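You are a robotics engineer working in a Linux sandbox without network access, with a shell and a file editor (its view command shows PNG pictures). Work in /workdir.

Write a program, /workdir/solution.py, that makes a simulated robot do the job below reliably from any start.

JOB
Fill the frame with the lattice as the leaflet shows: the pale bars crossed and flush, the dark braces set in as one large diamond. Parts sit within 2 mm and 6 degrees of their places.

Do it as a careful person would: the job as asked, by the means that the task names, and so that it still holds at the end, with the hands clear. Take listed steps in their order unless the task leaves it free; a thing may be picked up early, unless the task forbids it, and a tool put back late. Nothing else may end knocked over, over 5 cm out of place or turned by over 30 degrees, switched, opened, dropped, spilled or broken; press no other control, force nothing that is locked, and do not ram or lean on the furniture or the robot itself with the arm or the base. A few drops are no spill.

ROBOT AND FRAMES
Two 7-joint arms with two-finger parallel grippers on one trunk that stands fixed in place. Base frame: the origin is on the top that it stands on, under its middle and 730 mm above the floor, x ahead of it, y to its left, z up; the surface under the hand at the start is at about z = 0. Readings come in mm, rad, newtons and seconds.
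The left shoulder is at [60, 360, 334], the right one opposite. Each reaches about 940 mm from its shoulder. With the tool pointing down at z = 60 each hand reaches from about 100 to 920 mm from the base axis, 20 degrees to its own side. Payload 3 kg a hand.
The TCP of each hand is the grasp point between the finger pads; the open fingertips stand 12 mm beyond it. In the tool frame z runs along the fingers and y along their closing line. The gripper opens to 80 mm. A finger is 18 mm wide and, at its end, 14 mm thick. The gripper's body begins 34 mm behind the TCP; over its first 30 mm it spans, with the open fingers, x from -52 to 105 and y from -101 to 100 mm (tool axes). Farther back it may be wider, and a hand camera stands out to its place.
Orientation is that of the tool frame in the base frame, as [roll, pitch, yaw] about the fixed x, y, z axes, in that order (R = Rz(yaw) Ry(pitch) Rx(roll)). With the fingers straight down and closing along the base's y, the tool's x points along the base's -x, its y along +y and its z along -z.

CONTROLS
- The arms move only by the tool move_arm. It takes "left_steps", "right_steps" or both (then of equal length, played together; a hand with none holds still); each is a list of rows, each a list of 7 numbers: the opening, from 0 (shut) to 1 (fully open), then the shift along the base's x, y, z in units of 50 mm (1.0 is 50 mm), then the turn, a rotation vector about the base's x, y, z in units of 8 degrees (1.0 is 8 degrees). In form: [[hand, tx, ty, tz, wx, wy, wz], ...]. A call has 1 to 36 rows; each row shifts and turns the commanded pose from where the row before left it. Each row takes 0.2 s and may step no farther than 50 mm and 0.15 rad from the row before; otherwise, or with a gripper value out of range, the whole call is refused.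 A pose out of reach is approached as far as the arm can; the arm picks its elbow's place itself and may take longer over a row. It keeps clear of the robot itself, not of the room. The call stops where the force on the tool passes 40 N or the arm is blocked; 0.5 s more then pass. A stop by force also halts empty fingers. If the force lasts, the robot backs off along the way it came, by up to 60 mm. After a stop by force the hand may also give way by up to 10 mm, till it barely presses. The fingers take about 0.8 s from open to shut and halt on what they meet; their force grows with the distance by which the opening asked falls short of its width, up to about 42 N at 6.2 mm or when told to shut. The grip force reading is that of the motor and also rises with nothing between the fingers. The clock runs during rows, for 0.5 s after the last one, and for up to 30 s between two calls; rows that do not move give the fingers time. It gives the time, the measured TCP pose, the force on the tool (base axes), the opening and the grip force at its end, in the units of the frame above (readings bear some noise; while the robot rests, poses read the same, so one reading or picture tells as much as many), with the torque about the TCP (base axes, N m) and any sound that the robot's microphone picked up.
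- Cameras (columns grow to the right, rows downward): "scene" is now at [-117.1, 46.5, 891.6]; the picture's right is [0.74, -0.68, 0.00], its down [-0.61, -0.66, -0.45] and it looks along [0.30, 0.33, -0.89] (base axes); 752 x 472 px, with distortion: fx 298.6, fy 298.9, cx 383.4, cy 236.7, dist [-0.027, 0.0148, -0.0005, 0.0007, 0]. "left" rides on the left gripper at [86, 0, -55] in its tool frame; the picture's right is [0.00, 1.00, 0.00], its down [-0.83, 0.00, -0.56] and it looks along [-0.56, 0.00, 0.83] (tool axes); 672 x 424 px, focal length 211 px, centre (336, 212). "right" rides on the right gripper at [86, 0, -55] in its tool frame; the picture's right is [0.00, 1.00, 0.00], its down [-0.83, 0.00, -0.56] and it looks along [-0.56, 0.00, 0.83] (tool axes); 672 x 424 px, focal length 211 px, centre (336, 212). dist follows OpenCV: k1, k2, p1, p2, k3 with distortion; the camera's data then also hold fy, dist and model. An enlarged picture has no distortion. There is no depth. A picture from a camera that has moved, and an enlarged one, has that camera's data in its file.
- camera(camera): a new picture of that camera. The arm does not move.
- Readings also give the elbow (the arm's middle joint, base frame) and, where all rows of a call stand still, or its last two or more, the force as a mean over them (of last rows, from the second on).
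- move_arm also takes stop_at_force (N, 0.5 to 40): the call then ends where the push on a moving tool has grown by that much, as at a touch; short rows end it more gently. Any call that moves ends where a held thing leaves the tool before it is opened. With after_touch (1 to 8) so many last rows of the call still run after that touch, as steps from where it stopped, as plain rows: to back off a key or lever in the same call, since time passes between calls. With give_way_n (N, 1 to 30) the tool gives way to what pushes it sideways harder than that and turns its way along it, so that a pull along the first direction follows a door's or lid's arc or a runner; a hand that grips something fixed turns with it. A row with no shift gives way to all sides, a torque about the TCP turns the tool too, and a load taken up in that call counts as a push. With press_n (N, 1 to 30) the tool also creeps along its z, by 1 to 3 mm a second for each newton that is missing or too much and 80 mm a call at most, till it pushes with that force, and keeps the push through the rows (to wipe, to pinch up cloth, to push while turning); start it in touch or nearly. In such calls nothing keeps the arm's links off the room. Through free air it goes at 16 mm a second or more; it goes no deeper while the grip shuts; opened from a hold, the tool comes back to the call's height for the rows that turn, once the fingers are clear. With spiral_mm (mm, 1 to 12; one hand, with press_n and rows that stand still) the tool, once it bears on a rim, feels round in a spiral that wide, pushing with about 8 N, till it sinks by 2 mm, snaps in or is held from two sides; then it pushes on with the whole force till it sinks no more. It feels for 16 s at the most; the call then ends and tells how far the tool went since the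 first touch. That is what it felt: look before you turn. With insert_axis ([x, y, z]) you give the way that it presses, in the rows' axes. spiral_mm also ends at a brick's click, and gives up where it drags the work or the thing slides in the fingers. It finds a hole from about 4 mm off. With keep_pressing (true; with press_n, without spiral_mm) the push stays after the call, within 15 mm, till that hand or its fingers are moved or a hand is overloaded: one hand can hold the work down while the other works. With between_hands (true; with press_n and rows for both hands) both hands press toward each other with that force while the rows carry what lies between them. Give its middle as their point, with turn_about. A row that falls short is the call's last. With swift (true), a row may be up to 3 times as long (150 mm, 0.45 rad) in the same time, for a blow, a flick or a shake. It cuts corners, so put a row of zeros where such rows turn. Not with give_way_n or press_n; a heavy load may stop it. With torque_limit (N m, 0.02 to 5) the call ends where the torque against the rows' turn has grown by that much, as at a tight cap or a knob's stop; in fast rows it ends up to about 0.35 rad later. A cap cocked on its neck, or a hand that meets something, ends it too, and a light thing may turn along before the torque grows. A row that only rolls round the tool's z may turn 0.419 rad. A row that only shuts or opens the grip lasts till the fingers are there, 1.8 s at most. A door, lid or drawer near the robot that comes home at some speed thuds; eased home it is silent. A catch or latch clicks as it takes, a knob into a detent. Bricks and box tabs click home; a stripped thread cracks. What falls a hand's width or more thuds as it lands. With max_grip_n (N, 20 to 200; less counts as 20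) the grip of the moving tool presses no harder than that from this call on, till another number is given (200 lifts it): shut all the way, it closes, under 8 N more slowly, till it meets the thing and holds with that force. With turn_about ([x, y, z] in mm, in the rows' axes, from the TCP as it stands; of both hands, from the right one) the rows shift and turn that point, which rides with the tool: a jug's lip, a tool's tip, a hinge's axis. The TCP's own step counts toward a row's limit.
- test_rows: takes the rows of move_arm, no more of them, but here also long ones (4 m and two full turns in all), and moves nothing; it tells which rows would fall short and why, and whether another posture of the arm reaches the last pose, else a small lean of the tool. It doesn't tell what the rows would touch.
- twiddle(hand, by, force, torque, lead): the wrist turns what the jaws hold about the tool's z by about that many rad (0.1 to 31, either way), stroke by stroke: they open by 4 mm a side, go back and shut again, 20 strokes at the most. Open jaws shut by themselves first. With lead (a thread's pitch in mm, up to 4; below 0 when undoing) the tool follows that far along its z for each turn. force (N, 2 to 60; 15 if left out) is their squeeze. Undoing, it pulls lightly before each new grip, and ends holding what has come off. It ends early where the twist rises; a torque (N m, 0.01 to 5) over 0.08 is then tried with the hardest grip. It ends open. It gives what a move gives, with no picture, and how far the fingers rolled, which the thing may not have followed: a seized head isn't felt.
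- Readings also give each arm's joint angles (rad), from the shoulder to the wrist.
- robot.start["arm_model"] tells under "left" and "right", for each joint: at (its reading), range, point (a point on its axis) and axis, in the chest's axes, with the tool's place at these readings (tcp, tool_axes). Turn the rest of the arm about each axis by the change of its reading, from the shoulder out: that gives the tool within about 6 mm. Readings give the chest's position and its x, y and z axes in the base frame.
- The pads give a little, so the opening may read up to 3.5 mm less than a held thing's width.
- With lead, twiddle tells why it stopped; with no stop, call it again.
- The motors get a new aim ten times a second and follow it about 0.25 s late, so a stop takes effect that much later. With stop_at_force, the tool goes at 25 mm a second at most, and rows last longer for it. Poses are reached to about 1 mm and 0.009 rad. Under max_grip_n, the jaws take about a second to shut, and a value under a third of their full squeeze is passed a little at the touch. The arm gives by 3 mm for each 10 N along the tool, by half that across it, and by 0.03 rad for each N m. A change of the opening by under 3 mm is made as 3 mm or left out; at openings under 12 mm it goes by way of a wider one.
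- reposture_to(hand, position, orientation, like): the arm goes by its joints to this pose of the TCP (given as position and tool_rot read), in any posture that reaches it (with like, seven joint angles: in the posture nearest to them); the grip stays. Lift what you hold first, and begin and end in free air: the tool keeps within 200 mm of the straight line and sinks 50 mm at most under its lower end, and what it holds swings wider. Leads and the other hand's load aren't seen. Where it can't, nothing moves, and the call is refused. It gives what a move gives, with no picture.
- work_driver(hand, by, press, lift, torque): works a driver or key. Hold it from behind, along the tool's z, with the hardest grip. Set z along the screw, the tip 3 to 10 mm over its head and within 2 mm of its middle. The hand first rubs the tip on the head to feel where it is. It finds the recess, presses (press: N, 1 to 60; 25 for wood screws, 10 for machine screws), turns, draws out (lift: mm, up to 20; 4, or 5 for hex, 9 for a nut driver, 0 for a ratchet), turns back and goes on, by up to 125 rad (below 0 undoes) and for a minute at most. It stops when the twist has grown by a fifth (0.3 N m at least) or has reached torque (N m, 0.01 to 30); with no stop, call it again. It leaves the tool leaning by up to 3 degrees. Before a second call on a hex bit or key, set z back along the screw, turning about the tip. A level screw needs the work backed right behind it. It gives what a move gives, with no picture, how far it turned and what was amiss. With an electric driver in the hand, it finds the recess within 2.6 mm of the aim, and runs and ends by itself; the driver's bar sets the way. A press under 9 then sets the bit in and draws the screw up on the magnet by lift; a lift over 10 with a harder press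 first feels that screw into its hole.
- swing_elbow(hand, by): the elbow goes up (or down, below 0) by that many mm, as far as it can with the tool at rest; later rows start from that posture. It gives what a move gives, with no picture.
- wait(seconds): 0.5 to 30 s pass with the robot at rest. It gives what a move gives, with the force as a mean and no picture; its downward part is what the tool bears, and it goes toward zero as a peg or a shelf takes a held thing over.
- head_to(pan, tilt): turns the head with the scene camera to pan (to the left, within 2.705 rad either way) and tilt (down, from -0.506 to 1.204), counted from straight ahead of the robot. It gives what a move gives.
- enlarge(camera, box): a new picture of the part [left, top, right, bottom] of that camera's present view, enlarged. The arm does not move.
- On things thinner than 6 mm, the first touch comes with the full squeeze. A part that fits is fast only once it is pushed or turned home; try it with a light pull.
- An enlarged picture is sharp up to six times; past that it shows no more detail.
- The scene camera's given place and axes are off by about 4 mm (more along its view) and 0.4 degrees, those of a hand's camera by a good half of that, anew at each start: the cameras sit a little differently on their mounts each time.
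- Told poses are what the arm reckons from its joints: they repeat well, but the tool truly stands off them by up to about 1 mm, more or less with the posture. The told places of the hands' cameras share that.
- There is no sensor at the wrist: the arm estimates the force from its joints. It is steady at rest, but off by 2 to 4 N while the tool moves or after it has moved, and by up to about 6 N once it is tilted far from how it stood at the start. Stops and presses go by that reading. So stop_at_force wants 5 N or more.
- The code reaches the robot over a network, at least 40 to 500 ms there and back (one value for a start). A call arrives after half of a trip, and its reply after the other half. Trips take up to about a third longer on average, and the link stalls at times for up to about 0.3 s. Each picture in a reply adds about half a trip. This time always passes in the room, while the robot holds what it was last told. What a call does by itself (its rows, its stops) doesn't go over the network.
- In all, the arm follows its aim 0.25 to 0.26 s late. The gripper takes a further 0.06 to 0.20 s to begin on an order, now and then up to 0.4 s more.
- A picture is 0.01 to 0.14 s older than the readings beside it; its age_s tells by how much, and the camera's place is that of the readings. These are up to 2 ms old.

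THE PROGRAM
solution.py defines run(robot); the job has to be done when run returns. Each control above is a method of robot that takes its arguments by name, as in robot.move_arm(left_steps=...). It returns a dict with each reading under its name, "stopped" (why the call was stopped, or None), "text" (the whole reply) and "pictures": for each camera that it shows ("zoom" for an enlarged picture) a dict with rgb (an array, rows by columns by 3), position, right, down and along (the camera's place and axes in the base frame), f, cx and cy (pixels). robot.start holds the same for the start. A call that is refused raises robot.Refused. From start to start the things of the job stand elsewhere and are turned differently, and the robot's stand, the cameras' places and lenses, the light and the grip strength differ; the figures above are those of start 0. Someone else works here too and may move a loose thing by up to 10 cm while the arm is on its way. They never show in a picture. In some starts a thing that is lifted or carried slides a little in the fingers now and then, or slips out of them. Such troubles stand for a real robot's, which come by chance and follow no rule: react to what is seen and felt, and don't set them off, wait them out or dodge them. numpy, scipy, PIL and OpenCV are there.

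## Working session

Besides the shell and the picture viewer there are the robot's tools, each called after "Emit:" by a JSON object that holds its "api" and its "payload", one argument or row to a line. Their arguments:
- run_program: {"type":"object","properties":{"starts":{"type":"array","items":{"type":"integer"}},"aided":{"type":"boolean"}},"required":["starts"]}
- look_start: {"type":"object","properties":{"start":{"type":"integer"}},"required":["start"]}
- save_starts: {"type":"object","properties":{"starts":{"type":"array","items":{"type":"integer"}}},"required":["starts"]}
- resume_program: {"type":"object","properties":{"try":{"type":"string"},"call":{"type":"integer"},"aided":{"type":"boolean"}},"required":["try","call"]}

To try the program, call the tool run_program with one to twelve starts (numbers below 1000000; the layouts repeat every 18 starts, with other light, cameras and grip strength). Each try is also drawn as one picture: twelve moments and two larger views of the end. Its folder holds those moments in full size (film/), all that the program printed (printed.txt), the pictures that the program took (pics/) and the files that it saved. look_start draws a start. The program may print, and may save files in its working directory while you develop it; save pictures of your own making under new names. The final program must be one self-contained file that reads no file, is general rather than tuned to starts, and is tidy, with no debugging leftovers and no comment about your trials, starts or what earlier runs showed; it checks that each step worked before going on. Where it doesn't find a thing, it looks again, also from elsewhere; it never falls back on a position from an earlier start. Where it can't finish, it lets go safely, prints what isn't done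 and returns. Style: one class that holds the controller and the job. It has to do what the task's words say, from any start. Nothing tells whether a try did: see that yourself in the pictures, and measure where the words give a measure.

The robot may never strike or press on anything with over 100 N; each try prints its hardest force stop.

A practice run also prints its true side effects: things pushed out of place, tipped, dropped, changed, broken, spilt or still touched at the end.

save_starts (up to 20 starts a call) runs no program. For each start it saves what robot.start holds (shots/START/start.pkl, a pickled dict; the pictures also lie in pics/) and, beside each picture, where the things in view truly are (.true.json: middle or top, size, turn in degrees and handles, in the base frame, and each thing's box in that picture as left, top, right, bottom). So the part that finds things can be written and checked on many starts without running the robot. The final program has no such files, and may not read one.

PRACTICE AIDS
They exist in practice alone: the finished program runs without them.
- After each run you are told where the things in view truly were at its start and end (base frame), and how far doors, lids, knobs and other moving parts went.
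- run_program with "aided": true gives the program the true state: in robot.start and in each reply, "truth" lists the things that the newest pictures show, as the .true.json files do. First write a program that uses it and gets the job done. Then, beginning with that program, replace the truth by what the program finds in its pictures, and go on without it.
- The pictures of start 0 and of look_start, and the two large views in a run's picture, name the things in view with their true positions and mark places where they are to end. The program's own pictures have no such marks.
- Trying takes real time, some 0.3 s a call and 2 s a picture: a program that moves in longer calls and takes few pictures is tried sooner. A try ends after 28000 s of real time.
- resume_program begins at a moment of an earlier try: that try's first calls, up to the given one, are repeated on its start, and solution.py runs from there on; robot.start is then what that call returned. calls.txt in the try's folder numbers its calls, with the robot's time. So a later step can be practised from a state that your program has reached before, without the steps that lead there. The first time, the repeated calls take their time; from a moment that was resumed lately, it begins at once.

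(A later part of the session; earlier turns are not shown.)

```bash
cd /workdir && cat src/80_job.py; cat dev/build.sh dev/h_log.py dev/ed.py dev/lg.sh dev/odd.sh
```

```text
    # ------------------------------------------------------------------- the job

    def tasks(self, missing):
        """What to try next, as parts with the places of one step: first what lies in the way, then what is due.

        Flat bars are kept for when too few stand the right way up, and the others for when there is none else.
        """
        for part in [part for part in self.parts if self.in_the_way(part)]:
            places = [place for place in missing if self.suits(part, place)] or missing
            yield [part], [place for place in places if place.step == places[0].step]
        due = [place for place in missing if place.step == missing[0].step]
        alike = [part for part in self.parts if part.kind == due[0].kind]
        suited = [part for part in alike if self.suits(part, due[0])]
        standing = [part for part in suited if not self.lies_flat(part.pose)]
        if len(standing) >= len(due):
            yield standing, due
        yield suited or alike * (len(alike) == sum(place.kind == due[0].kind for place in missing)), due

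    def advance(self, missing):
        """Bring one part into its place, or a step nearer to that."""
        if self.press_fallen(missing):
            return
        for parts, places in self.tasks(missing):
            plan = self.plan(parts, places)
            self.note("plan", plan and (plan.hand, plan.part.kind, unscrew(plan.part.pose), plan.row, plan.cost))
            if plan and self.pick(plan):
                hand = self.hand_over(plan.hand, places[0]) if self.held[plan.hand].flat else plan.hand
                if places[0] is not missing[0] or not self.insert(hand, places):
                    self.set_down(hand, places)
            if plan or self.drag(parts, places):
                return
        raise Surprise(f"no {missing[0].kind} is within reach")

    def free_hands(self):
        """Put down whatever is held, on a free spot or else right where it is, and lift the hands off the work."""
        for hand in HANDS:
            held = self.held[hand]
            if held:
                try:
                    self.lift(hand)
                    self.set_down(hand, [place for place in self.places if self.suits(held, place)])
                except Surprise:
                    if self.held[hand]:
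                        self.lower(hand, shift(z=-self.aim[hand][2, 3]) @ self.aim[hand], 6)
                        self.let_go(hand, held.width + 12)
            if not self.parked[hand] and self.aim[hand][2, 3] < 200:
                if self.state[hand + "_finger_gap"] > max(2, self.gap[hand] + 2):
                    self.set_gap(hand, min(self.state[hand + "_finger_gap"] + 10, FULL_GAP))
                self.lift(hand)

    def look_round(self):
        """Find the frame, unless it is known, and then the parts."""
        self.free_hands()
        if self.overview is None or len(self.tint) < len(HANDS):
            for hand in HANDS:
                self.park(hand)
            self.find_frame()
            for hand in HANDS:
                self.calibrate(hand)
        self.survey()

    def work(self):
        """Do the leaflet's steps in their order, and look round anew after each surprise."""
        idle, fewest, informed = 0, len(self.places), False
        while idle < PATIENCE:
            missing = [place for place in self.places if not place.done]
            idle, fewest = (0, len(missing)) if len(missing) < fewest else (idle + 1, fewest)
            try:
                if not informed:
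                    self.look_round()
                    informed = True
                elif missing:
                    self.advance(missing)
                else:
                    return self.inspect()
            except (Surprise, self.robot.Refused) as surprise:
                print(f"Looking again: {surprise}.")
                informed = False

    def run(self):
        try:
            self.work()
        finally:
            with contextlib.suppress(Surprise, self.robot.Refused):
                self.free_hands()
                for hand in HANDS:
                    self.park(hand)
        missing = [place.kind for place in self.places if not place.done]
        print(f"Not done: {missing.count('bar')} bars and {missing.count('brace')} braces are not in." if missing else "Done.")
#!/bin/bash
cd /workdir; cat src/[0-9]*.py > main.py
if [ -n "$1" ]; then cat main.py dev/$1.py > solution.py; else cp main.py solution.py; fi
python3 -m py_compile solution.py && wc -l solution.py

import pickle, builtins, traceback, time as _time
np.set_printoptions(suppress=True,precision=1,linewidth=200)
_log=open("log.txt","w")
def print(*a,**k):
    builtins.print(*a,file=_log,flush=True)
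    if a and str(a[0]).startswith(("Done","Not done","Traceback")): builtins.print(*a)
class Dev(LatticeJob):
    n=0; truth=[]
    def note(self,*v):
        if v[0] in LENGTH or v[0]=='check' and not v[2]: return
        def f(x):
            if isinstance(x,(float,np.floating)): return '%.2f'%x
            if isinstance(x,(tuple,list)): return '('+' '.join(f(y) for y in x)+')'
            if isinstance(x,np.ndarray): return '['+' '.join('%.1f'%y for y in x.ravel())+']'
            return str(x)
        print('%4.0f #%d'%(self.state['time'],self.n),*[f(x) for x in v])
    def photo(self,hand,box=None):
        r=self.robot.camera(camera=hand) if box is None else self.robot.enlarge(camera=hand,box=box)
        p=list(r['pictures'].values())[0]; self.n+=1; self.truth=r.get('truth') or []
        ok,jpg=cv2.imencode('.png',p['rgb'])
        pickle.dump(dict(hand=hand,pic={**p,'rgb':None},png=jpg,truth=r.get('truth'),tool=self.tool(hand),
             job={k:getattr(self,k) for k in ('frame','parts','leaflet_foot','mount','tint','held','places')}),open('v%03d.pkl'%self.n,'wb'))
        return self.as_view(hand,p,self.tool(hand))
    def near(self,P):
        T=[t for t in self.truth if t['name'] in('notched bar','pointed brace')]
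        if T:
            t=min(T,key=lambda t:length(t['centre']-P)); return (np.array(t['centre'])-P,t['yaw'],t['tilt'])
    def measure(self,hand,t):
        r=super().measure(hand,t)
        if self.truth: self.note('   truth-held',self.near((self.tool(hand)@self.held[hand].seat)[:3,3]))
        return r
    def survey(self):
        super().survey(); self.note('survey',[sum(p.kind==k for p in self.parts) for k in LENGTH],unscrew(self.frame))
    def travel(self,hand,goal,*a,**k):
        r=super().travel(hand,goal,*a,**k)
        if not r: self.note('REFUSED',hand,unscrew(goal))
        return r
    def move(self,hand,poses,*a,**k):
        r=super().move(hand,poses,*a,**k)
        if not r: self.note('   stop',hand,str(self.state['stopped']).replace('the force on the tool','F').replace('stopped in ','')[:150 if 'force on' not in str(self.state['stopped']) else 34],self.tool(hand)[:3,3]-poses[-1][:3,3],self.state[hand+'_force'])
        return r
    def set_down(self,hand,places):
        super().set_down(hand,places); self.note('set_down',hand,self.parts[-1].pose[:3,3])
    def hand_over(self,giver,place):
        r=super().hand_over(giver,place); self.note('hand_over',giver,r); return r
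def run(robot):
    try: Dev(robot).run()
    except Exception: print(traceback.format_exc())
import re
def sub(f,a,b,n=1):
    f='/workdir/'+f
    s=open(f).read(); assert s.count(a)>=1,(f,a); open(f,'w').write(s.replace(a,b) if n==0 else s.replace(a,b,n))
def fn(f,name,text):
    """replace method name (with decorator) in file f by text"""
    f='/workdir/'+f; s=open(f).read()
    m=re.search(r'(    @staticmethod\n)?    def %s\(.*?(?=^    (?:def |@|# ---)|\Z)'%name,s,re.S|re.M); assert m,name
    open(f,'w').write(s[:m.start()]+(text.strip('\n')+'\n\n' if text.strip() else '')+s[m.end():])
#!/bin/bash
# compact log: dev/lg.sh run start
grep -v -e "truth-held" -e " check " -e "changed" runs/$1_start$2/log.txt | sed -e 's/-0\.0\b/0/g; s/ 0\.0\b/ 0/g; s/stopped in row//; s/the force on the tool//' | cut -c1-220
#!/bin/bash
# odd lines of a run: dev/odd.sh run starts...
r=$1; shift
for s in "$@"; do echo == $s; dev/lg.sh $r $s | awk '/Looking|Trace|Error|REFUSED|lost|survey|hand_over|set_down|passed|blocked|None/ || ($3=="insert" && $4>1.2) || ($3=="press" && ($4>0.9||$4<-0.9)) || ($3=="look" && $NF<0.7) || ($3=="measure" && $NF<0.75) || ($3=="level" && ($4>2||$4<-2))' | cut -c1-${W:-125} | head -${N:-40}; done
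```

```bash
cd /workdir && cat src/30_view.py src/40_fit.py src/45_parts.py
```

```text
    # ------------------------------------------------------------------ pictures

    def photo(self, hand, box=None):
        """A picture of the hand's camera, or an enlarged one of this box."""
        reply = self.robot.camera(camera=hand) if box is None else self.robot.enlarge(camera=hand, box=box)
        return self.as_view(hand, reply["pictures"][hand if box is None else "zoom"], self.tool(hand))

    @staticmethod
    def as_view(hand, picture, tool):
        told = shift(*picture["position"])
        told[:3, :3] = Rotation.from_matrix(np.c_[picture["right"], picture["down"], picture["along"]]).as_matrix()
        return SimpleNamespace(hand=hand, told=told, tool=tool, f=picture["f"], rgb=np.float32(picture["rgb"]) + 4,
                               centre=np.array([picture["cx"], picture["cy"]]) - 0.5, likeness={})

    def eye(self, view):
        return view.told @ self.mount[view.hand]

    def project(self, view, points):
        local = carry(inverse(self.eye(view)), points)
        return view.centre + view.f * local[..., :2] / np.maximum(local[..., 2:], 1.0)

    def sample(self, view, field, points):
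        """A picture's values where it shows these points; nan beyond its edges."""
        at = np.float32(self.project(view, points))[None]
        return cv2.remap(field, at[..., 0], at[..., 1], cv2.INTER_LINEAR, borderValue=math.nan)[0]

    def homography(self, view, corner, scale=1.0):
        """The mapping into the view from a plan on the plane of the pose corner: columns along its x, rows along its y."""
        lens = np.array([[view.f, 0, view.centre[0]], [0, view.f, view.centre[1]], [0, 0, 1]])
        return lens @ (inverse(self.eye(view)) @ corner)[:3, [0, 1, 3]] @ np.diag([scale, scale, 1])

    def plan_view(self, view, image, corner, size, scale=1.0):
        mapping = self.homography(view, corner, scale)
        return cv2.warpPerspective(image, mapping, size, flags=cv2.INTER_LINEAR | cv2.WARP_INVERSE_MAP)

    @staticmethod
    def greenness(rgb):
        red, green, blue = cv2.split(cv2.GaussianBlur(rgb, (0, 0), 1.0))
        return np.minimum(2 * green - red - blue, 4 * (green - blue) + 0.3 * green) / (red + green + blue)

    def spot_frame(self, view):
        """The frame's rough pose, from its green floor; None where the view shows no such square."""
        corner, scale = shift(0, -900, FLOOR_Z + 4), 2.0
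        green = self.plan_view(view, self.greenness(view.rgb), corner, (450, 900), scale) > 0.06
        green = cv2.morphologyEx(np.uint8(green), cv2.MORPH_OPEN, np.ones((3, 3), np.uint8))
        green = cv2.morphologyEx(green, cv2.MORPH_CLOSE, np.ones((15, 15), np.uint8))
        squares = []
        for outline in cv2.findContours(green, cv2.RETR_EXTERNAL, cv2.CHAIN_APPROX_SIMPLE)[0]:
            middle, sides, angle = cv2.minAreaRect(outline)
            misfit = np.abs(np.array(sides) * scale - 2 * INNER + 6).max()
            if misfit < 22 and cv2.contourArea(outline) > 0.85 * sides[0] * sides[1]:
                squares.append((misfit, shift(middle[0] * scale, middle[1] * scale - 900) @ turn(z=wrap(angle, 90))))
        return min(squares, key=lambda square: square[0])[1] if squares else None

    # ------------------------------------------------------------- model fitting

    def trace(self, view, field, pose, points, along, inside, reach):
        """Find a model's edges in a picture: where field rises towards their inner side, within reach pixels.

        Gives the model points that met an edge, the edges' normals and places, and their steepness.
        """
        at, ahead, within = (self.project(view, carry(pose, p)) for p in (points, points + along, points + inside))
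        normal = (ahead - at)[:, ::-1] * [1, -1]
        normal *= (np.sign(np.sum(normal * (within - at), axis=1)) / (length(normal, axis=1) + 1e-9))[:, None]
        steps = np.arange(-reach - 2, reach + 2.1, 0.5)
        probes = np.float32(at[:, None] + steps[:, None] * normal[:, None])
        profile = cv2.remap(field, probes[..., 0], probes[..., 1], cv2.INTER_LINEAR, borderValue=math.nan)
        slope = ndimage.gaussian_filter1d(profile, 1.6, axis=1, order=1, mode="nearest") * 2
        seen = np.isfinite(slope).all(axis=1)
        slope = np.nan_to_num(slope)
        best = 4 + np.argmax((slope * (1 - 0.5 * (steps / (reach + 2)) ** 2))[:, 4:-4], axis=1)
        before, peak, after = (slope[np.arange(len(at)), best + k] for k in (-1, 0, 1))
        offset = steps[best] + np.clip(0.25 * (after - before) / np.maximum(2 * peak - before - after, 1e-6), -0.5, 0.5)
        place = np.sum(normal * at, axis=1) + offset
        return SimpleNamespace(view=view, points=points[seen], normal=normal[seen], place=place[seen], steep=peak[seen])

    @staticmethod
    def settle(state, spread, traces, in_camera, slack):
        """Adjust state, expected within spread of zero, till the model's edges lie on the traced ones.

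        in_camera(state, view) is the model's pose in a camera. Also gives each edge point's miss in pixels.
        """
        def misses(trial):
            local = [carry(in_camera(trial, t.view), t.points) for t in traces]
            return np.concatenate([np.sum((t.view.centre + t.view.f * p[:, :2] / p[:, 2:]) * t.normal, axis=1) - t.place
                                   for t, p in zip(traces, local)])

        trust = np.concatenate([t.trust for t in traces])
        miss = misses(state)
        slope = np.array([misses(state + nudge) - miss for nudge in np.eye(len(state)) * 0.01]).T * 100
        prior, step = np.diag(np.array(spread, float) ** -2), np.zeros(len(state))
        for width in slack * np.array([2.0, 1.0, 0.5, 0.3, 0.3]):
            weight = trust / (1 + ((miss + slope @ step) / width) ** 2) ** 2
            step = -np.linalg.solve(slope.T * weight @ slope + prior, slope.T @ (weight * miss) + prior @ state)
        return state + step, miss + slope @ step

    def floor_edges(self, view, frame):
        """Points on the outlines of the green floor that the view sees in each empty cell."""
        eye = (inverse(frame) @ self.eye(view))[:3, 3]
        points, along, inside = [], [], []
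        for low, high in self.open_cells():
            thrown = [eye[:2] + (corner - eye[:2]) * (eye[2] - FLOOR_Z) / (eye[2] - TOP_Z + 0.4) for corner in (low, high)]
            seen = np.maximum(low, thrown[0]), np.minimum(high, thrown[1])
            if (seen[1] - seen[0]).min() < 8:
                continue
            for axis, side in itertools.product((0, 1), (0, 1)):
                edge = np.zeros((max(2, int((seen[1] - seen[0])[1 - axis] / 3)), 3))
                edge[:, 1 - axis] = np.linspace(seen[0][1 - axis] + 3, seen[1][1 - axis] - 3, len(edge))
                edge[:, axis], edge[:, 2] = seen[side][axis], FLOOR_Z
                if seen[side][axis] == thrown[side][axis]:
                    edge = eye + (edge - eye) * (eye[2] - TOP_Z + 0.4) / (eye[2] - FLOOR_Z)
                points.append(edge)
                along.append(np.tile(np.eye(3)[1 - axis], (len(edge), 1)))
                inside.append(np.tile(np.eye(3)[axis] * (1 - 2 * side), (len(edge), 1)))
        return [np.concatenate(rows or [np.zeros((0, 3))]) for rows in (points, along, inside)]

    def open_cells(self):
        """The lower and upper corners of the cells between the bars that are in, without those that have a brace."""
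        walls = [[-INNER - THICK / 2, INNER + THICK / 2] for _ in range(2)]
        for place in self.places:
            if place.done and place.kind == "bar":
                across = int(abs(place.pose[0, 0]) > 0.5)
                walls[across].append(place.pose[across, 3])
        braces = [place.pose[:2, 3] for place in self.places if place.done and place.kind == "brace"]
        for xs, ys in itertools.product(*(itertools.pairwise(sorted(wall)) for wall in walls)):
            low, high = np.array([xs[0], ys[0]]) + THICK / 2, np.array([xs[1], ys[1]]) - THICK / 2
            if not any((low < brace).all() and (brace < high).all() for brace in braces):
                yield low, high

    def trace_floor(self, view, frame, reach):
        found = self.trace(view, -self.likeness(view, "held"), frame, *self.floor_edges(view, frame), reach)
        found.trust = np.clip(found.steep / 0.05 - 0.5, 0, 1)
        return found

    def fit_frame(self, view, frame, spread=(5, 5, 1.5, 0.3, 0.3, 2), reaches=(24, 12, 6, 3)):
        """The frame's pose as this view has it; None where its floor is not there."""
        state = np.zeros(6)
        for reach in reaches:
            found = self.trace_floor(view, frame @ screw(state), reach)
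            if found.trust.sum() < 20:
                return None
            state, miss = self.settle(state, spread, [found], lambda s, v: inverse(self.eye(v)) @ frame @ screw(s), reach)
        return frame @ screw(state) if np.sum(found.trust * (np.abs(miss) < 2.5)) > 0.35 * len(miss) else None

    def fit_mount(self, views):
        """Find how a hand's camera sits on its mount, from views of the frame with the wrist turned differently."""
        hand, frame, state = views[0].hand, self.frame, np.zeros(12)
        for reach in (20, 10, 5, 3):
            found = [self.trace_floor(view, frame @ screw(state[:6]), reach) for view in views]
            state, miss = self.settle(state, (8, 8, 0.05, 0.05, 0.05, 2, 2, 2, 5, 0.25, 0.25, 0.25), found,
                                      lambda s, v: inverse(v.told @ screw(s[6:])) @ frame @ screw(s[:6]), reach)
            self.mount[hand] = screw(state[6:])
        self.frame = frame @ shift(*state[:2]) @ turn(z=state[5])
        return np.mean(np.abs(miss) < 2.0) > 0.6

    # -------------------------------------------------------------- finding parts

    def region(self, view, pose, corners, margin=0):
        """The pixels that a convex body with these corners covers."""
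        mask = np.zeros(view.rgb.shape[:2], np.uint8)
        points = carry(pose, corners)
        if carry(inverse(self.eye(view)), points)[:, 2].min() > 5:
            hull = np.int32(cv2.convexHull(np.float32(self.project(view, points))).round())
            cv2.polylines(cv2.fillConvexPoly(mask, hull, 1), [hull], True, 1, 2 * margin + 1)
        return mask > 0

    def learn_tint(self, view):
        """Take the grey board, which is the bluest thing round the frame, as this camera's colour reference."""
        logs = np.log(cv2.GaussianBlur(view.rgb, (0, 0), 1.5))
        ring = [self.region(view, self.frame, grid((-130, 160), ys, [BOARD_Z])) for ys in ((-185, -130), (130, 170))]
        board = logs[ring[0] | ring[1]]
        blue = board[:, 2] - board[:, 0]
        self.tint[view.hand] = np.median(board[blue >= np.percentile(blue, 40)], axis=0)

    def colours(self, view, blur=0.8):
        """Redness, blueness and brightness of a picture, as logarithms relative to the board's."""
        red, green, blue = cv2.split(np.log(cv2.GaussianBlur(view.rgb, (0, 0), blur)) - self.tint[view.hand])
        return red - green, blue - green, green

    def likeness(self, view, kind):
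        """How much each pixel looks like a brace, like the lit face of a bar, or like a held part over the green floor."""
        if kind == "held":
            return cv2.GaussianBlur(view.rgb[..., 0] - view.rgb[..., 1], (0, 0), 0.8) * (2.5 / view.rgb[..., 1].mean())
        if kind not in view.likeness:
            red, blue, bright = self.colours(view)
            if kind == "brace":
                score = np.minimum(20 * (red + blue) + 8 * red - 3 * bright - 4.4, 25 * (red - 0.12))
            else:
                shade = np.minimum(cv2.resize(ndimage.median_filter(bright[::8, ::8], 17), bright.shape[::-1]) + 0.25, 0)
                score = np.minimum.reduce([20 * (bright - shade - 0.27), 80 * (0.175 - red), 60 * (red - 0.02)])
            view.likeness[kind] = 0.5 + 0.5 * np.tanh(score / 2)
        return view.likeness[kind]

    @staticmethod
    def corners(kind):
        """A part's corners: its upper and lower edges are chamfered, and a brace is pointed at both ends."""
        rings = []
        for top, cut in ((TALL / 2 - CHAMFER, 0), (TALL / 2, CHAMFER)):
            half, side = LENGTH[kind] / 2 - cut, THICK / 2 - cut
            if kind == "brace":
                rings.append(grid((0.4 * cut - half, half - 0.4 * cut), [0], (-top, top)))
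                half = LENGTH[kind] / 2 - THICK / 2
            rings.append(grid((-half, half), (-side, side), (-top, top)))
        return np.concatenate(rings)

    def outline(self, view, kind, pose, whole):
        """Points round a part as the view sees it, or round its upper face only, with their edges' directions."""
        corners = self.corners(kind)
        if not whole:
            up = 1 if self.lies_flat(pose) else 2
            corners = grid(*((-size, size) for size in corners.max(axis=0) - CHAMFER / 2))
            corners = corners[corners[:, up] * pose[2, up] > 0]
        hull = cv2.convexHull(np.float32(self.project(view, carry(pose, corners))), returnPoints=False)[:, 0]
        points, along = [], []
        for start, end in zip(corners[hull], corners[np.roll(hull, 1)]):
            size = length(end - start)
            count = int(np.clip(size / 0.8, 1, max(6, size / 2.5)))
            points += [start + (end - start) * (k + 1) / (count + 1) for k in range(count)]
            along += [(end - start) / size] * count
        points = np.array(points)
        return points, np.array(along), (corners.mean(axis=0) - points) * 0.1

    def in_sight(self, view, points):
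        """Which points no step of the ground hides from a view."""
        rays = self.eye(view)[:3, 3] - points
        probes = points + rays / length(rays, axis=1, keepdims=True) * np.array([3.0, 6.0, 9.0, 13.0])[:, None, None]
        return (self.heights(self.ground, probes) < probes[..., 2] + 0.5).all(axis=0)

    def fit_part(self, kind, pose, views, spread, reaches=(6, 3, 1.5, 1), fingers=None):
        """A part's pose refined in these views, and the share of its outline that they bear out.

        The reaches are in mm. Of a loose bar only the lit upper face stands out. A part that is held by a tool
        at the pose fingers is seen whole against the green floor, as far as it sticks out towards the camera.
        """
        state, share, held = np.zeros(6), 0.0, fingers is not None
        for reach in reaches:
            now, found = pose @ screw(state), []
            for view in views:
                scale = view.f / max(carry(inverse(self.eye(view)), now[None, :3, 3])[0, 2], 40.0)
                edges = self.outline(view, kind, now, whole=held or kind == "brace")
                points = carry(now, edges[0])
                keep = carry(inverse(fingers), points)[:, 0] > PAD_HALF + 3 if held else self.in_sight(view, points)
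                if keep.sum() < 9:
                    continue
                seen = self.trace(view, self.likeness(view, "held" if held else kind), now,
                                  *(rows[keep] for rows in edges), max(2, round(reach * scale)))
                seen.weight = np.where(np.abs(seen.points[:, 0]) > LENGTH[kind] / 2 - 2, 3.0, 1.0)
                seen.clear, seen.scale = np.clip(seen.steep / 0.06 - 0.5, 0, 1), np.full(len(seen.steep), scale)
                seen.trust = seen.clear * seen.weight * 25 / keep.sum()
                seen.clear *= 1.0 if held else keep.mean() ** 0.4
                found += [seen] * (len(seen.points) > 8)
            if not found:
                return pose, 0.0
            clear, scale, weight = (np.concatenate([vars(seen)[name] for seen in found]) for name in ("clear", "scale", "weight"))
            state, miss = self.settle(state, spread, found, lambda s, v: inverse(self.eye(v)) @ pose @ screw(s),
                                      max(3.0, reach * scale.mean()))
            share = np.average(clear * np.exp(-(miss / (0.8 + 0.8 * scale)) ** 2), weights=weight if kind == "bar" else None)
        return pose @ screw(state), share

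    def fit_lengthwise(self, kind, pose, slides, *how, **options):
        """The best of the fits that begin so far along the part; a far one has to be clearly better."""
        fits = [self.fit_part(kind, pose @ shift(slide), *how, **options) for slide in slides]
        return max(fits, key=lambda fit: fit[1] - 0.002 * length(fit[0][:3, 3] - pose[:3, 3]))

    @staticmethod
    def lies_flat(pose):
        return abs(pose[2, 1]) > abs(pose[2, 2])

    def resting(self, kind, line, flat):
        """The ways a part may rest along the pose line, on its edge or flat: leaning on what is there, or level."""
        foot = grid(np.linspace(-0.48, 0.48, 49) * LENGTH[kind], np.linspace(-7, 7, 7) if flat else (-0.1, 0.1), [0])
        line = shift(*line[:2, 3]) @ turn(z=heading(line[:2, 0]))
        foot[:, 2] = self.heights(self.solid, carry(line, foot if flat else foot * [1, 0, 0]))
        faces = ConvexHull(np.r_[foot, [[0, 0, -10]]]).equations
        faces = faces[faces[:, 2] > 0.1]
        *normal, offset = faces[np.argmin(-faces[:, 3] / faces[:, 2] - 0.01 * faces[:, 2])]
        lean = turn(y=heading([normal[2], normal[0]])) @ turn(x=-math.degrees(math.asin(normal[1])))
        bases = [shift(z=-offset / normal[2]) @ lean] if normal[2] > 0.8 else []
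        if np.ptp(foot[:, 2]) > 0:
            bases.append(shift(z=foot[:, 2].min()))
        return [line @ base @ shift(z=(THICK if flat else TALL) / 2) @ turn(x=90 * flat) for base in bases]

    def fit_resting(self, kind, guess, views, asides):
        """The resting pose near a guess that fits the views best, and its share, less a little for what is unlikely."""
        views = [view for view in views if self.region(view, guess, self.corners(kind)).any()]
        line = shift(*guess[:2, 3]) @ turn(z=heading(guess[:2, 0]))
        fits = []
        for flat, aside in itertools.product((False, True), asides):
            for start in self.resting(kind, line @ shift(y=aside), flat):
                leans = self.seat(start)[2, 2] < 0.9999
                height, roll, pitch = np.array([0.7, 2 if flat else 0.5, 100 / LENGTH[kind]]) * (1 if leans else 0.02)
                spread = (10, height, 6, roll, 8, pitch) if flat else (10, 6, height, roll, pitch, 8)
                pose, share = self.fit_part(kind, start, views, spread)
                on_rails = not flat and carry(start, self.corners(kind))[:, 2].max() > BOARD_Z + TALL + 3
                buried = self.sunk(self.ground, self.seat(pose), self.footprint(kind, flat) * [0.9, 0.1, 1]) > 7
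                fits.append((pose, share - 0.03 * leans - 0.1 * on_rails - 0.1 * buried))
        return max(fits, key=lambda fit: fit[1], default=(guess, 0.0))

    def notches_up(self, pose, views):
        """The bar's pose with z towards its notched edge."""
        flat = self.lies_flat(pose)
        up = pose if flat or pose[2, 2] > 0 else pose @ turn(x=180)
        along = (np.array([-PITCH, 0, PITCH])[:, None] + [-9, -7, -1.2, 0, 1.2, 7, 9]).ravel()

        def dip(view, y, z):
            bright = self.sample(view, self.colours(view)[2], carry(up, grid(along, [y], [z]))).reshape(3, 7)
            return bright[:, [0, 1, 5, 6]].mean(axis=1) - bright[:, 2:5].mean(axis=1)

        face = math.copysign(THICK / 2, up[2, 1])
        dips = np.concatenate([dip(view, face, 4.5) - dip(view, face, -4.5) if flat else dip(view, 0, TALL / 2) - 0.05
                               for view in views])
        dips = dips[np.isfinite(dips)]
        return pose if len(dips) == 0 else up if np.median(dips) > 0 else up @ turn(x=180)

    def telling(self, view, kind):
        """The pixels of a view that can tell of a loose part: not the leaflets, nor fittings or known parts like it."""
        tall = cv2.warpPerspective(self.foreign, self.homography(view, shift(*MAP_CORNER)), view.rgb.shape[1::-1])
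        clear = cv2.dilate(tall, np.ones((7, 7), np.uint8)) == 0
        if kind == "bar":
            rim = self.region(view, self.frame, grid((-OUTER, OUTER), (-OUTER, OUTER), [TOP_Z]))
            for x0, x1, y0, y1, top in FITTINGS:
                clear &= rim | ~self.region(view, self.frame, grid((x0, x1), (y0, y1), (BOARD_Z, top)), 2)
        else:
            for side in range(0, 360, 90):
                clear &= ~self.region(view, self.frame @ turn(z=side), grid([OUTER], (-OUTER, OUTER), (RAIL_Z, TOP_Z)))
        known = [self.frame @ place.pose for place in self.places if place.done and place.kind == kind]
        for pose in known + [part.pose for part in self.parts if part.kind == kind]:
            clear &= ~self.region(view, pose, self.corners(kind), 2)
        return clear

    def evidence(self, views, masks, kind, corner, size, scale):
        """A plan of the bench: how well all views agree on this kind's colour, at the height where they agree best."""
        images = [cv2.blur(np.float32(np.dstack([self.likeness(view, kind) * mask, mask])), (2, 2))
                  for view, mask in zip(views, masks)]
        best = np.zeros(size[::-1], np.float32)
        for height in (4, 9, 14, 20, 26, 34, 44):
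            total = sum(self.plan_view(view, image, corner @ shift(z=height), size, scale)
                        for view, image in zip(views, images))
            best = np.maximum(best, total[..., 0] / np.maximum(total[..., 1], 1.5))
        return 0.6 * best + 0.4 * cv2.GaussianBlur(best, (0, 0), 2.0)

    @staticmethod
    def best_stripe(plan, stripe):
        """The middle, direction and fullness of the fullest stripe of this length in a plan."""
        side = int(math.hypot(*plan.shape)) + 2
        best = (0.0, None, None)
        for angle in np.arange(0, 180, 170 / stripe):
            spin = cv2.getRotationMatrix2D((plan.shape[1] / 2, plan.shape[0] / 2), angle, 1)
            spin[:, 2] += (side - np.array(plan.shape[::-1])) / 2
            _, fullness, _, at = cv2.minMaxLoc(cv2.blur(cv2.warpAffine(plan, spin, (side, side)), (stripe, 1)))
            if fullness > best[0]:
                best = (fullness, cv2.invertAffineTransform(spin) @ [*at, 1], angle)
        return best

    def find_parts(self, views, kind, least):
        """Further loose parts of one kind, whose outline the views bear out to at least this share."""
        known = [part for part in self.parts if part.kind == kind]
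        wanted = sum(place.kind == kind and not place.done for place in self.places) - len(known)
        corner, size, scale = self.frame @ shift(-280, -540), (270, 540), 2.0
        masks = [self.telling(view, kind) for view in views]
        untried, found = np.ones(size[::-1], np.float32), []
        for _ in range(16 if wanted > 0 else 0):
            plan = self.evidence(views, masks, kind, corner, size, scale) * untried
            fullness, at, angle = self.best_stripe(plan, int(LENGTH[kind] / scale))
            if fullness < 0.3:
                break
            guess = corner @ shift(*at * scale, 15) @ turn(z=angle)
            pose, share = self.fit_resting(kind, guess, views, (0, -4, 4, -9, 9))
            if share < 0.85:
                again = self.fit_resting(kind, pose, views, (0, -1.5, 1.5, -4, 4))
                pose, share = max((pose, share), again, key=lambda fit: fit[1])
            if kind == "bar":
                pose, share = self.fit_lengthwise(kind, pose, np.arange(-27, 28, 9), views, (6, 0.3, 0.3, 0.1, 0.1, 0.1))
            self.note(kind, fullness, unscrew(guess), pose, share)
            new = not any(self.overlap(kind, pose, other.pose) for other in known + found)
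            if new and share > least and share * fullness > 0.25:
                found.append(SimpleNamespace(kind=kind, score=share * fullness, tries=0,
                                             pose=self.notches_up(pose, views) if kind == "bar" else pose))
                for view, mask in zip(views, masks):
                    mask &= ~self.region(view, pose, self.corners(kind), 2)
            else:
                ends = carry(inverse(corner) @ guess, grid((-LENGTH[kind] / 2, LENGTH[kind] / 2), [0], [0]))[:, :2]
                cv2.line(untried, *np.int32(np.rint(ends / scale)).tolist(), 0, 4)
        return sorted(found, key=lambda part: -part.score)[:wanted]

    @staticmethod
    def overlap(kind, pose, other):
        """Whether two poses are findings of one and the same part."""
        offset = inverse(pose) @ other
        return abs(offset[0, 3]) < LENGTH[kind] * 0.6 and length(offset[1:3, 3]) < 8 and abs(offset[0, 0]) > 0.95

    def find_leaflets(self, views):
        """For each line across the bench, how far beyond the frame's middle the bare table ends."""
        corner, size = self.frame @ shift(BOARD[1] + 6, -700), (130, 1400)
        votes = np.zeros(size[::-1] + (2,), np.float32)
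        for view in views:
            red, blue, _ = self.colours(view, 1.0)
            other = np.hypot(red - 0.22, blue + 0.28) > 0.1
            votes += self.plan_view(view, np.float32(np.dstack([other, np.ones_like(other)])), corner, size)
        taken = np.uint8(votes[..., 0] >= 0.5 * votes[..., 1])
        taken = cv2.morphologyEx(taken, cv2.MORPH_CLOSE, np.ones((5, 5), np.uint8))
        taken = cv2.morphologyEx(taken, cv2.MORPH_OPEN, np.ones((41, 25), np.uint8), borderValue=0)
        foot = np.where(taken.any(axis=1), taken.argmax(axis=1), size[0])
        self.leaflet_foot = BOARD[1] + 6 + ndimage.minimum_filter1d(ndimage.median_filter(foot, 61), 15)

    def note(self, *values):
        pass
```

```bash
cd /workdir && cat src/50_map.py src/55_survey.py src/99_tail.py; cat dev/t_plan.py; cat dev/lib.py
```

```text
    # ------------------------------------------------------- what is in the way

    @staticmethod
    def heights(raster, points):
        cell = np.clip(np.rint(points[..., :2] - MAP_CORNER).astype(int), 0, np.array(MAP_SIZE) - 1)
        return raster[cell[..., 1], cell[..., 0]]

    @staticmethod
    def stamp(raster, points, top):
        """Raise a height map to top over the outline of these points."""
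        hull = cv2.convexHull(np.int32(np.rint(points[:, :2] - MAP_CORNER)))
        x, y, width, height = cv2.boundingRect(hull)
        patch = raster[max(y, 0):y + height, max(x, 0):x + width]
        mask = cv2.fillConvexPoly(np.zeros(patch.shape, np.uint8), hull - [max(x, 0), max(y, 0)], 1)
        np.maximum(patch, mask * top, out=patch, casting="unsafe")

    def draw_ground(self):
        """Draw the height map of everything but the loose parts, at a pixel a millimetre."""
        y, x = np.mgrid[:MAP_SIZE[1], :MAP_SIZE[0]].astype(np.float32) + MAP_CORNER[::-1, None, None]
        into = inverse(self.frame)
        ahead, aside = (into[k, 0] * x + into[k, 1] * y + into[k, 3] for k in (0, 1))
        foot = self.leaflet_foot[np.clip(aside + 700, 0, len(self.leaflet_foot) - 1).astype(int)]
        ground = np.where(ahead >= foot, np.minimum((ahead - foot) * LEAFLET_SLOPE + 3, LEAFLET_Z), 0)
        ground[np.abs(aside) > BENCH_HALF] = LEAFLET_Z
        ground[ahead > WALL] = WALL_Z
        for arm in self.arms.values():
            ground[np.hypot(x - arm.base[0], y - arm.base[1]) < FOOT] = FOOT_Z
        self.foreign = np.uint8(ground > 0)
        for x0, x1, y0, y1, top in [BOARD, *FITTINGS, (-OUTER, OUTER, -OUTER, OUTER, TOP_Z)]:
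            ground[(ahead >= x0) & (ahead <= x1) & (aside >= y0) & (aside <= y1)] = top
        ground[np.maximum(np.abs(ahead), np.abs(aside)) < INNER] = FLOOR_Z
        self.ground = np.float32(ground)
        for place in self.places:
            if place.done:
                self.stamp(self.ground, carry(self.frame @ place.pose, self.corners(place.kind)), TOP_Z)
        self.draw_parts()

    def draw_parts(self):
        """Add the loose parts, with a tight margin for the fingers and a wide one for the rest of the hand."""
        self.solid = self.ground.copy()
        for part in self.parts:
            ends = np.linspace(-0.5, 0.5, 9 if abs(part.pose[2, 0]) > 0.03 else 2) * LENGTH[part.kind]
            for piece in itertools.pairwise(ends):
                corners = self.corners(part.kind)
                corners = carry(part.pose, np.c_[np.clip(corners[:, 0], *piece), corners[:, 1:]])
                self.stamp(self.solid, corners, corners[:, 2].max())
        self.tight, self.wide = (cv2.dilate(self.solid, np.ones((size, size), np.uint8)) for size in (3, 9))
        for arm in self.arms.values():
            cv2.circle(self.wide, np.int32(arm.base - MAP_CORNER).tolist(), FOOT_ROOM, FOOT_Z, cv2.FILLED)

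    @staticmethod
    def hand_shape():
        """Points on the shut fingers, and on the hand's body with its camera and the wrist."""
        finger = np.concatenate([grid(np.linspace(-PAD_HALF, PAD_HALF, 5), np.linspace(0.01, thick, 4), [z])
                                 for z, thick in ((TIP, 14), (4, 16.5), (-8, 20.5), (-22, 25))])
        body = [grid(xs, np.linspace(-101, 101, 18), [z])
                for xs, z in (((-15, -5, 5, 15), -34), ((-27, 27), -60), ((-31, 31), -100))]
        body += [grid([x], (-14, 0, 14), [z]) for x, z in ((97, -49), (109, -70), (86, -56), (74, -63), (50, -70))]
        body += [grid((-52, -41, -30), np.linspace(-35, 35, 7), (-45, -83))]
        body += [carry(turn(z=angle), grid([55], [0], (-110, -160, -210, -260))) for angle in range(0, 360, 30)]
        return np.r_[finger, finger * [1, -1, 1]], np.concatenate(body)

    def fingers(self, gaps):
        return self.finger_points + np.sign(self.finger_points) * [0, 0.5, 0] * np.reshape(gaps, (-1, 1, 1))

    def sunk(self, raster, poses, points):
        """For each pose, how deep the deepest of its points lies in a height map."""
        points = carry(poses, points)
        return (self.heights(raster, points) - points[..., 2]).max(axis=-1)

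    def footprint(self, kind, flat, margin=0.0):
        """Points over a part's underside, in axes that have z up however it lies."""
        half, side, below = LENGTH[kind] / 2, (TALL if flat else THICK) / 2, (THICK if flat else TALL) / 2
        return grid(*(np.linspace(-size, size, int(size / 2) + 2) for size in (half + margin / 2, side + margin)), [-below])

    def lift_needed(self, hand, poses):
        points, held = np.r_[self.fingers(self.gap[hand])[0], self.body_points], self.held[hand]
        if held:
            points = np.r_[points, carry(held.seat, self.footprint(held.kind, held.flat))]
        return np.maximum(self.sunk(self.wide, poses, points) + 15, 0)

    # -------------------------------------------------------------- looking round

    def look_from(self, place, turns, box=None):
        """A picture with a hand's camera at or near this place, by the arm and the turn of the tool that suit best."""
        ways = list(itertools.product(turns, (0, 45, 90)))
        poses = np.array([shift(*place) @ shift(out) @ spin @ DOWN @ shift(*-CAMERA[:3, 3]) for spin, out in ways])
        options = [(strain + 0.3 * self.parked[hand] + 0.03 * k + ways[k][1] / 30, hand, poses[k])
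                   for hand in HANDS for k, strain in enumerate(self.reach(hand, poses, self.gap[hand], 0.0)[1] / 2)]
        for cost, hand, pose in sorted(options, key=lambda option: option[0])[:4]:
            if cost < np.inf and self.travel(hand, pose):
                return self.photo(hand, box)
        return None

    def find_frame(self):
        """Look for the frame from high above, from one place after another."""
        for place in ((300, 100, 500), (330, 300, 450), (330, -150, 450), (360, 500, 450), (330, -400, 450)):
            view = self.look_from(place, [turn(y=15), turn(z=-45) @ turn(y=15), turn(z=45) @ turn(y=15)])
            frame = view and self.spot_frame(view)
            if frame is not None:
                self.frame, self.overview, self.parts = frame, view, []
                return self.draw_ground()
        raise Surprise("the frame is nowhere to be seen")

    def calibrate(self, hand):
        """Look at the frame with the wrist turned four ways, to learn the camera's seat and colours."""
        bearing, radius = self.to_polar(hand, (self.frame @ DOWN)[None])[0, :2]
        for height in (200, 230):
            poses = [self.from_polar(hand, bearing, np.clip(radius, 350, 720), height, twist) for twist in (-120, -40, 40, 120)]
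            views = [self.photo(hand, [126, 0, 546, 265]) for pose in poses if self.travel(hand, pose)]
            if len(views) > 2 and self.fit_mount(views):
                self.learn_tint(views[1])
                return
        raise Surprise(f"the {hand} camera does not make out the frame")

    def survey(self):
        """Look along the whole board, and closely where a part was in doubt, and find the loose parts.

        Each survey looks from other places than the last. The plainest parts are found first, as others may lie on them.
        """
        stagger, height = (1, -1)[self.surveys % 2], 260 + 25 * (self.surveys % 3)
        self.surveys += 1
        turns = [turn(z=yaw) @ turn(y=19) for yaw in (-90, 90)]
        spots = carry(self.frame, np.array([(27 - 30 * stagger * (-1) ** k, 120 * k - 420, height) for k in range(8)]))
        shots = [(spot, turns) for spot in spots]
        shots += [((min(x, 450) - 25, y + aside, 200), turns + [turn(y=19)]) for x, y in self.doubts[-2:] for aside in (-50, 50)]
        shots.sort(key=lambda shot: shot[0][1], reverse=self.parked["right"])
        views = [view for view in (self.look_from(*shot, WIDE) for shot in shots) if view]
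        self.check_frame([view for view in views if length(view.told[:2, 3] - self.frame[:2, 3]) < 120])
        self.find_leaflets(views + [self.overview])
        self.parts, self.doubts = [], []
        self.draw_ground()
        for least, kind in itertools.product((0.7, 0.45), LENGTH):
            self.parts += self.find_parts(views, kind, least)
            self.draw_parts()

    def misfits(self, view, frame, places):
        """For each of these filled places, how much floor shows in it or is hidden beside it; nan if out of view."""
        green = self.likeness(view, "held") < -0.1
        bodies = [self.region(view, frame @ place.pose, self.corners(place.kind)) for place in places]
        floor, opening = (self.region(view, frame, grid((-INNER, INNER), (-INNER, INNER), [z])) for z in (FLOOR_Z, TOP_Z))
        bare = ndimage.binary_erosion(floor & opening & ~np.any(bodies, axis=0), iterations=2)
        for body in bodies:
            core, beside = ndimage.binary_erosion(body), ndimage.binary_dilation(body, iterations=9) & bare
            in_view = core.any() and beside.any() and body[1:-1, 1:-1].sum() == body.sum()
            yield green[core].mean() + (~green)[beside].mean() if in_view else math.nan

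    def check_frame(self, views):
        """Keep up with the frame, should it have slid, and count a part as not in where it looks wrong in all views."""
        seen = [(view, self.fit_frame(view, self.frame)) for view in views]
        seen = [(view, frame) for view, frame in seen if frame is not None]
        if not seen:
            self.overview = None
            raise Surprise("the frame is not where it was")
        _, frame = min(seen, key=lambda pair: length(pair[0].told[:2, 3] - self.frame[:2, 3]))
        if length(unscrew(inverse(self.frame) @ frame) * [1, 1, 0, 0, 0, 2]) > 2:
            self.frame = shift(*frame[:2, 3]) @ turn(z=heading(frame[:2, 0]))
        filled = [place for place in self.places if place.done]
        for place, *misfits in zip(filled, *(self.misfits(view, frame, filled) for view, frame in seen)):
            self.note("check", place.kind, np.fmin.reduce(misfits) > 0.12, misfits)
            place.done = not np.fmin.reduce(misfits) > 0.3

    def inspect(self):
        """Look at the finished lattice from two sides."""
        turns = [turn(z=yaw) @ turn(y=19) for yaw in (-90, 90)]
        views = [self.look_from(spot, turns, WIDE) for spot in carry(self.frame, grid([0], (-30, 30), [240]))]
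        self.check_frame([view for view in views if view])
        if not all(place.done for place in self.places):
            raise Surprise("the lattice does not look complete")


def run(robot):
    LatticeJob(robot).run()
exec(open('/workdir/dev/lib.py').read())
class Sim(LatticeJob):
    def sim(self):
        out=[]
        for step in (2,3,4,5):
            for _ in range(12):
                places=[p for p in self.places if p.step==step and not p.done]
                if not places: break
                plan=self.plan([p for p in self.parts if self.suits(p,places[0])],places)
                if plan is None:
                    ps=[p for p in self.parts if self.suits(p,places[0])]
                    part=ps[0]; self.parts.remove(part); self.draw_parts(); t0=time.time(); r=self.slide(part,places); self.parts.append(part)
                    if r:
                        mv=r[2]@inverse(r[1]); c=shift(*part.pose[:3,3]); w=unscrew(inverse(c)@mv@c); part.pose=c@screw(w*.7)@inverse(c)@part.pose; self.draw_parts()
                        out.append('DRAG(%s %s at %s %.0fs)'%(r[0],w[[0,1,5]].round(),r[1][:3,3].round(),time.time()-t0)); continue
                    out.append('\n   NOPLAN %s\n'%[desc(p.pose).tolist() for p in ps]); places[0].done=True; self.parts.remove(ps[0]); self.draw_ground(); continue
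                h,part=plan.hand,plan.part; flat=self.lies_flat(part.pose); t=self.grips[part.kind,flat]
                (pose,),_,(rise,)=self.grasps(h,part,[plan.row]); seat=self.seat(part.pose)
                slid=unscrew(inverse(pose)@seat@t.approach[plan.row])
                held=self.held[h]=SimpleNamespace(kind=part.kind,flat=flat,width=t.width[plan.row],pose=inverse(seat)@part.pose,seat=screw(slid*[1,0,1,0,1,0])@inverse(t.grip[plan.row]),square=t.skew[plan.row]==0)
                self.aim[h]=pose; self.parts.remove(part); self.draw_parts()
                g=t.grip[plan.row]; s='%s%s%.0f'%(h[0],'F' if flat else '',plan.cost)
                if plan.cost>6: s+='[%d,%d %s p%d k%d r%.0f]'%(*part.pose[:2,3],'end' if held.width>50 else 's%d'%(g@[0,0,12,1])[0],math.degrees(math.acos(-g[2,2]))+.5,t.skew[plan.row],rise)
                if flat:
                    m=self.meeting(h,places[0])
                    if m:
                        give,take,roll=m; self.held[h]=None; h=HANDS[h=='left']; self.aim[h]=take
                        held=self.held[h]=SimpleNamespace(kind=held.kind,flat=False,width=THICK,seat=inverse(take)@give@held.seat@turn(x=roll),pose=turn(x=-roll)@held.pose,square=False); s+='>HO'
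                (c,),((place,target),)=self.insertions(h,places,inverse(held.seat)[None])
                if c<np.inf and held.square and not held.flat: place.done=True; self.draw_ground()
                else:
                    p=self.resting_place(h,places)
                    if p is None: out.append(s+'>NOSPOT'); places[0].done=True; self.held[h]=None; continue
                    self.parts.append(SimpleNamespace(kind=held.kind,pose=p@held.seat@held.pose,tries=0)); self.draw_parts(); s+='>(%d,%d)'%tuple(p[:2,3])
                self.held[h]=None; out.append(s)
            out.append('|')
        return ' '.join(out)
def job(s,cls=Sim):
    J=cls(SimpleNamespace(start=pickle.load(open(f'/workdir/shots/{s}/start.pkl','rb'))))
    J.__dict__.update(pickle.load(open(f'/tmp/job{s}.pkl','rb'))); J.draw_ground(); return J
if __name__=='__main__':
  for s in [int(a) for a in sys.argv[1:]] or range(18):
    J=job(s); t0=time.time(); r=J.sim(); print(s,'%.0fs'%(time.time()-t0),r,flush=True)
import sys,pickle,time,numpy as np,json,glob,re,importlib
sys.path.insert(0,'/workdir')
np.set_printoptions(suppress=True,precision=2,linewidth=170)
from main import *
from PIL import Image, ImageDraw
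def sheet(ims,cols,w=None,name='/tmp/a.png'):
    ims=[Image.fromarray(np.uint8(np.clip(i,0,255))).convert('RGB') for i in ims]
    if w: ims=[i.resize((w,int(i.height*w/i.width)),Image.LANCZOS) for i in ims]
    W=max(i.width for i in ims); H=max(i.height for i in ims)
    im=Image.new('RGB',(cols*W,-(-len(ims)//cols)*H))
    for k,i in enumerate(ims): im.paste(i,((k%cols)*W,(k//cols)*H))
    im.save(name)
def load(s,run=None):
    run=run or ('015' if s in (0,1,2,5,7,11,14,15,16) else '017')
    st=pickle.load(open(f'/workdir/shots/{s%18}/start.pkl','rb'))
    J=LatticeJob(SimpleNamespace(start=st))
    D=pickle.load(open(f'/workdir/runs/{run}_start{s}/data.pkl','rb'))
    for d in D: d['view']=J.as_view(d['hand'],d['pic'],d['tool'])
    T={(t['name'],tuple(t['centre'])):t for d in D for t in (d['truth'] or [])}
    return J,D,list(T.values())
def calibrated(s,run=None):
    J,D,T=load(s,run)
    J.frame=J.spot_frame(D[0]['view'])
    for h in HANDS: J.fit_mount([d['view'] for d in D if d['tag']=='cal' and d['hand']==h])
    return J,D,T
def hullmask(J,v,pose,half,shrink=0):
    P=J.project(v,carry(pose,grid(*[(-a,a) for a in half])))
    m=np.zeros(v.rgb.shape[:2],np.uint8)
    cv2.fillConvexPoly(m,np.int32(cv2.convexHull(np.float32(P))*16),1,shift=4)
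    if shrink>0: m=cv2.erode(m,np.ones((2*shrink+1,)*2,np.uint8))
    if shrink<0: m=cv2.dilate(m,np.ones((-2*shrink+1,)*2,np.uint8))
    return m>0
def draw(J,v,parts,rgb=None):
    im=np.uint8((v.rgb if rgb is None else rgb).clip(0,255)).copy()
    for kind,pose in parts:
        try: P=J.project(v,carry(pose,J.outline(v,kind,pose,kind=='brace')[0]))
        except Exception: continue
        for u,w in P.round().astype(int):
            if 0<=u<im.shape[1] and 0<=w<im.shape[0]: im[w,u]=(255,0,0) if kind=='bar' else (0,255,0)
    return im
def desc(p):
    return np.r_[p[:3,3],heading(p[:2,0]),math.degrees(math.asin(p[2,0])),math.degrees(math.atan2(p[2,1],p[2,2]))].round(1)
def shot(run,n):
    d=pickle.load(open((glob.glob(f'/workdir/runs/{run}/v{n:03d}.pkl')+glob.glob(f'/workdir/runs/{run}*/v{n:03d}.pkl'))[0],'rb')); d['pic']['rgb']=cv2.imdecode(d['png'],1)
    global _J
    if '_J' not in globals(): _J=LatticeJob(SimpleNamespace(start=pickle.load(open('/workdir/shots/0/start.pkl','rb'))))
    J=_J; J.__dict__.update(d['job'])
    if J.leaflet_foot is not None: J.draw_ground()
    v=J.as_view(d['hand'],d['pic'],d['tool']); J.photo=lambda *a,**k:v
    return J,v,d
def dots(im,P,c):
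    for u,w in np.round(P).astype(int):
        if 0<=u<im.shape[1] and 0<=w<im.shape[0]: im[w,u]=c
    return im
```

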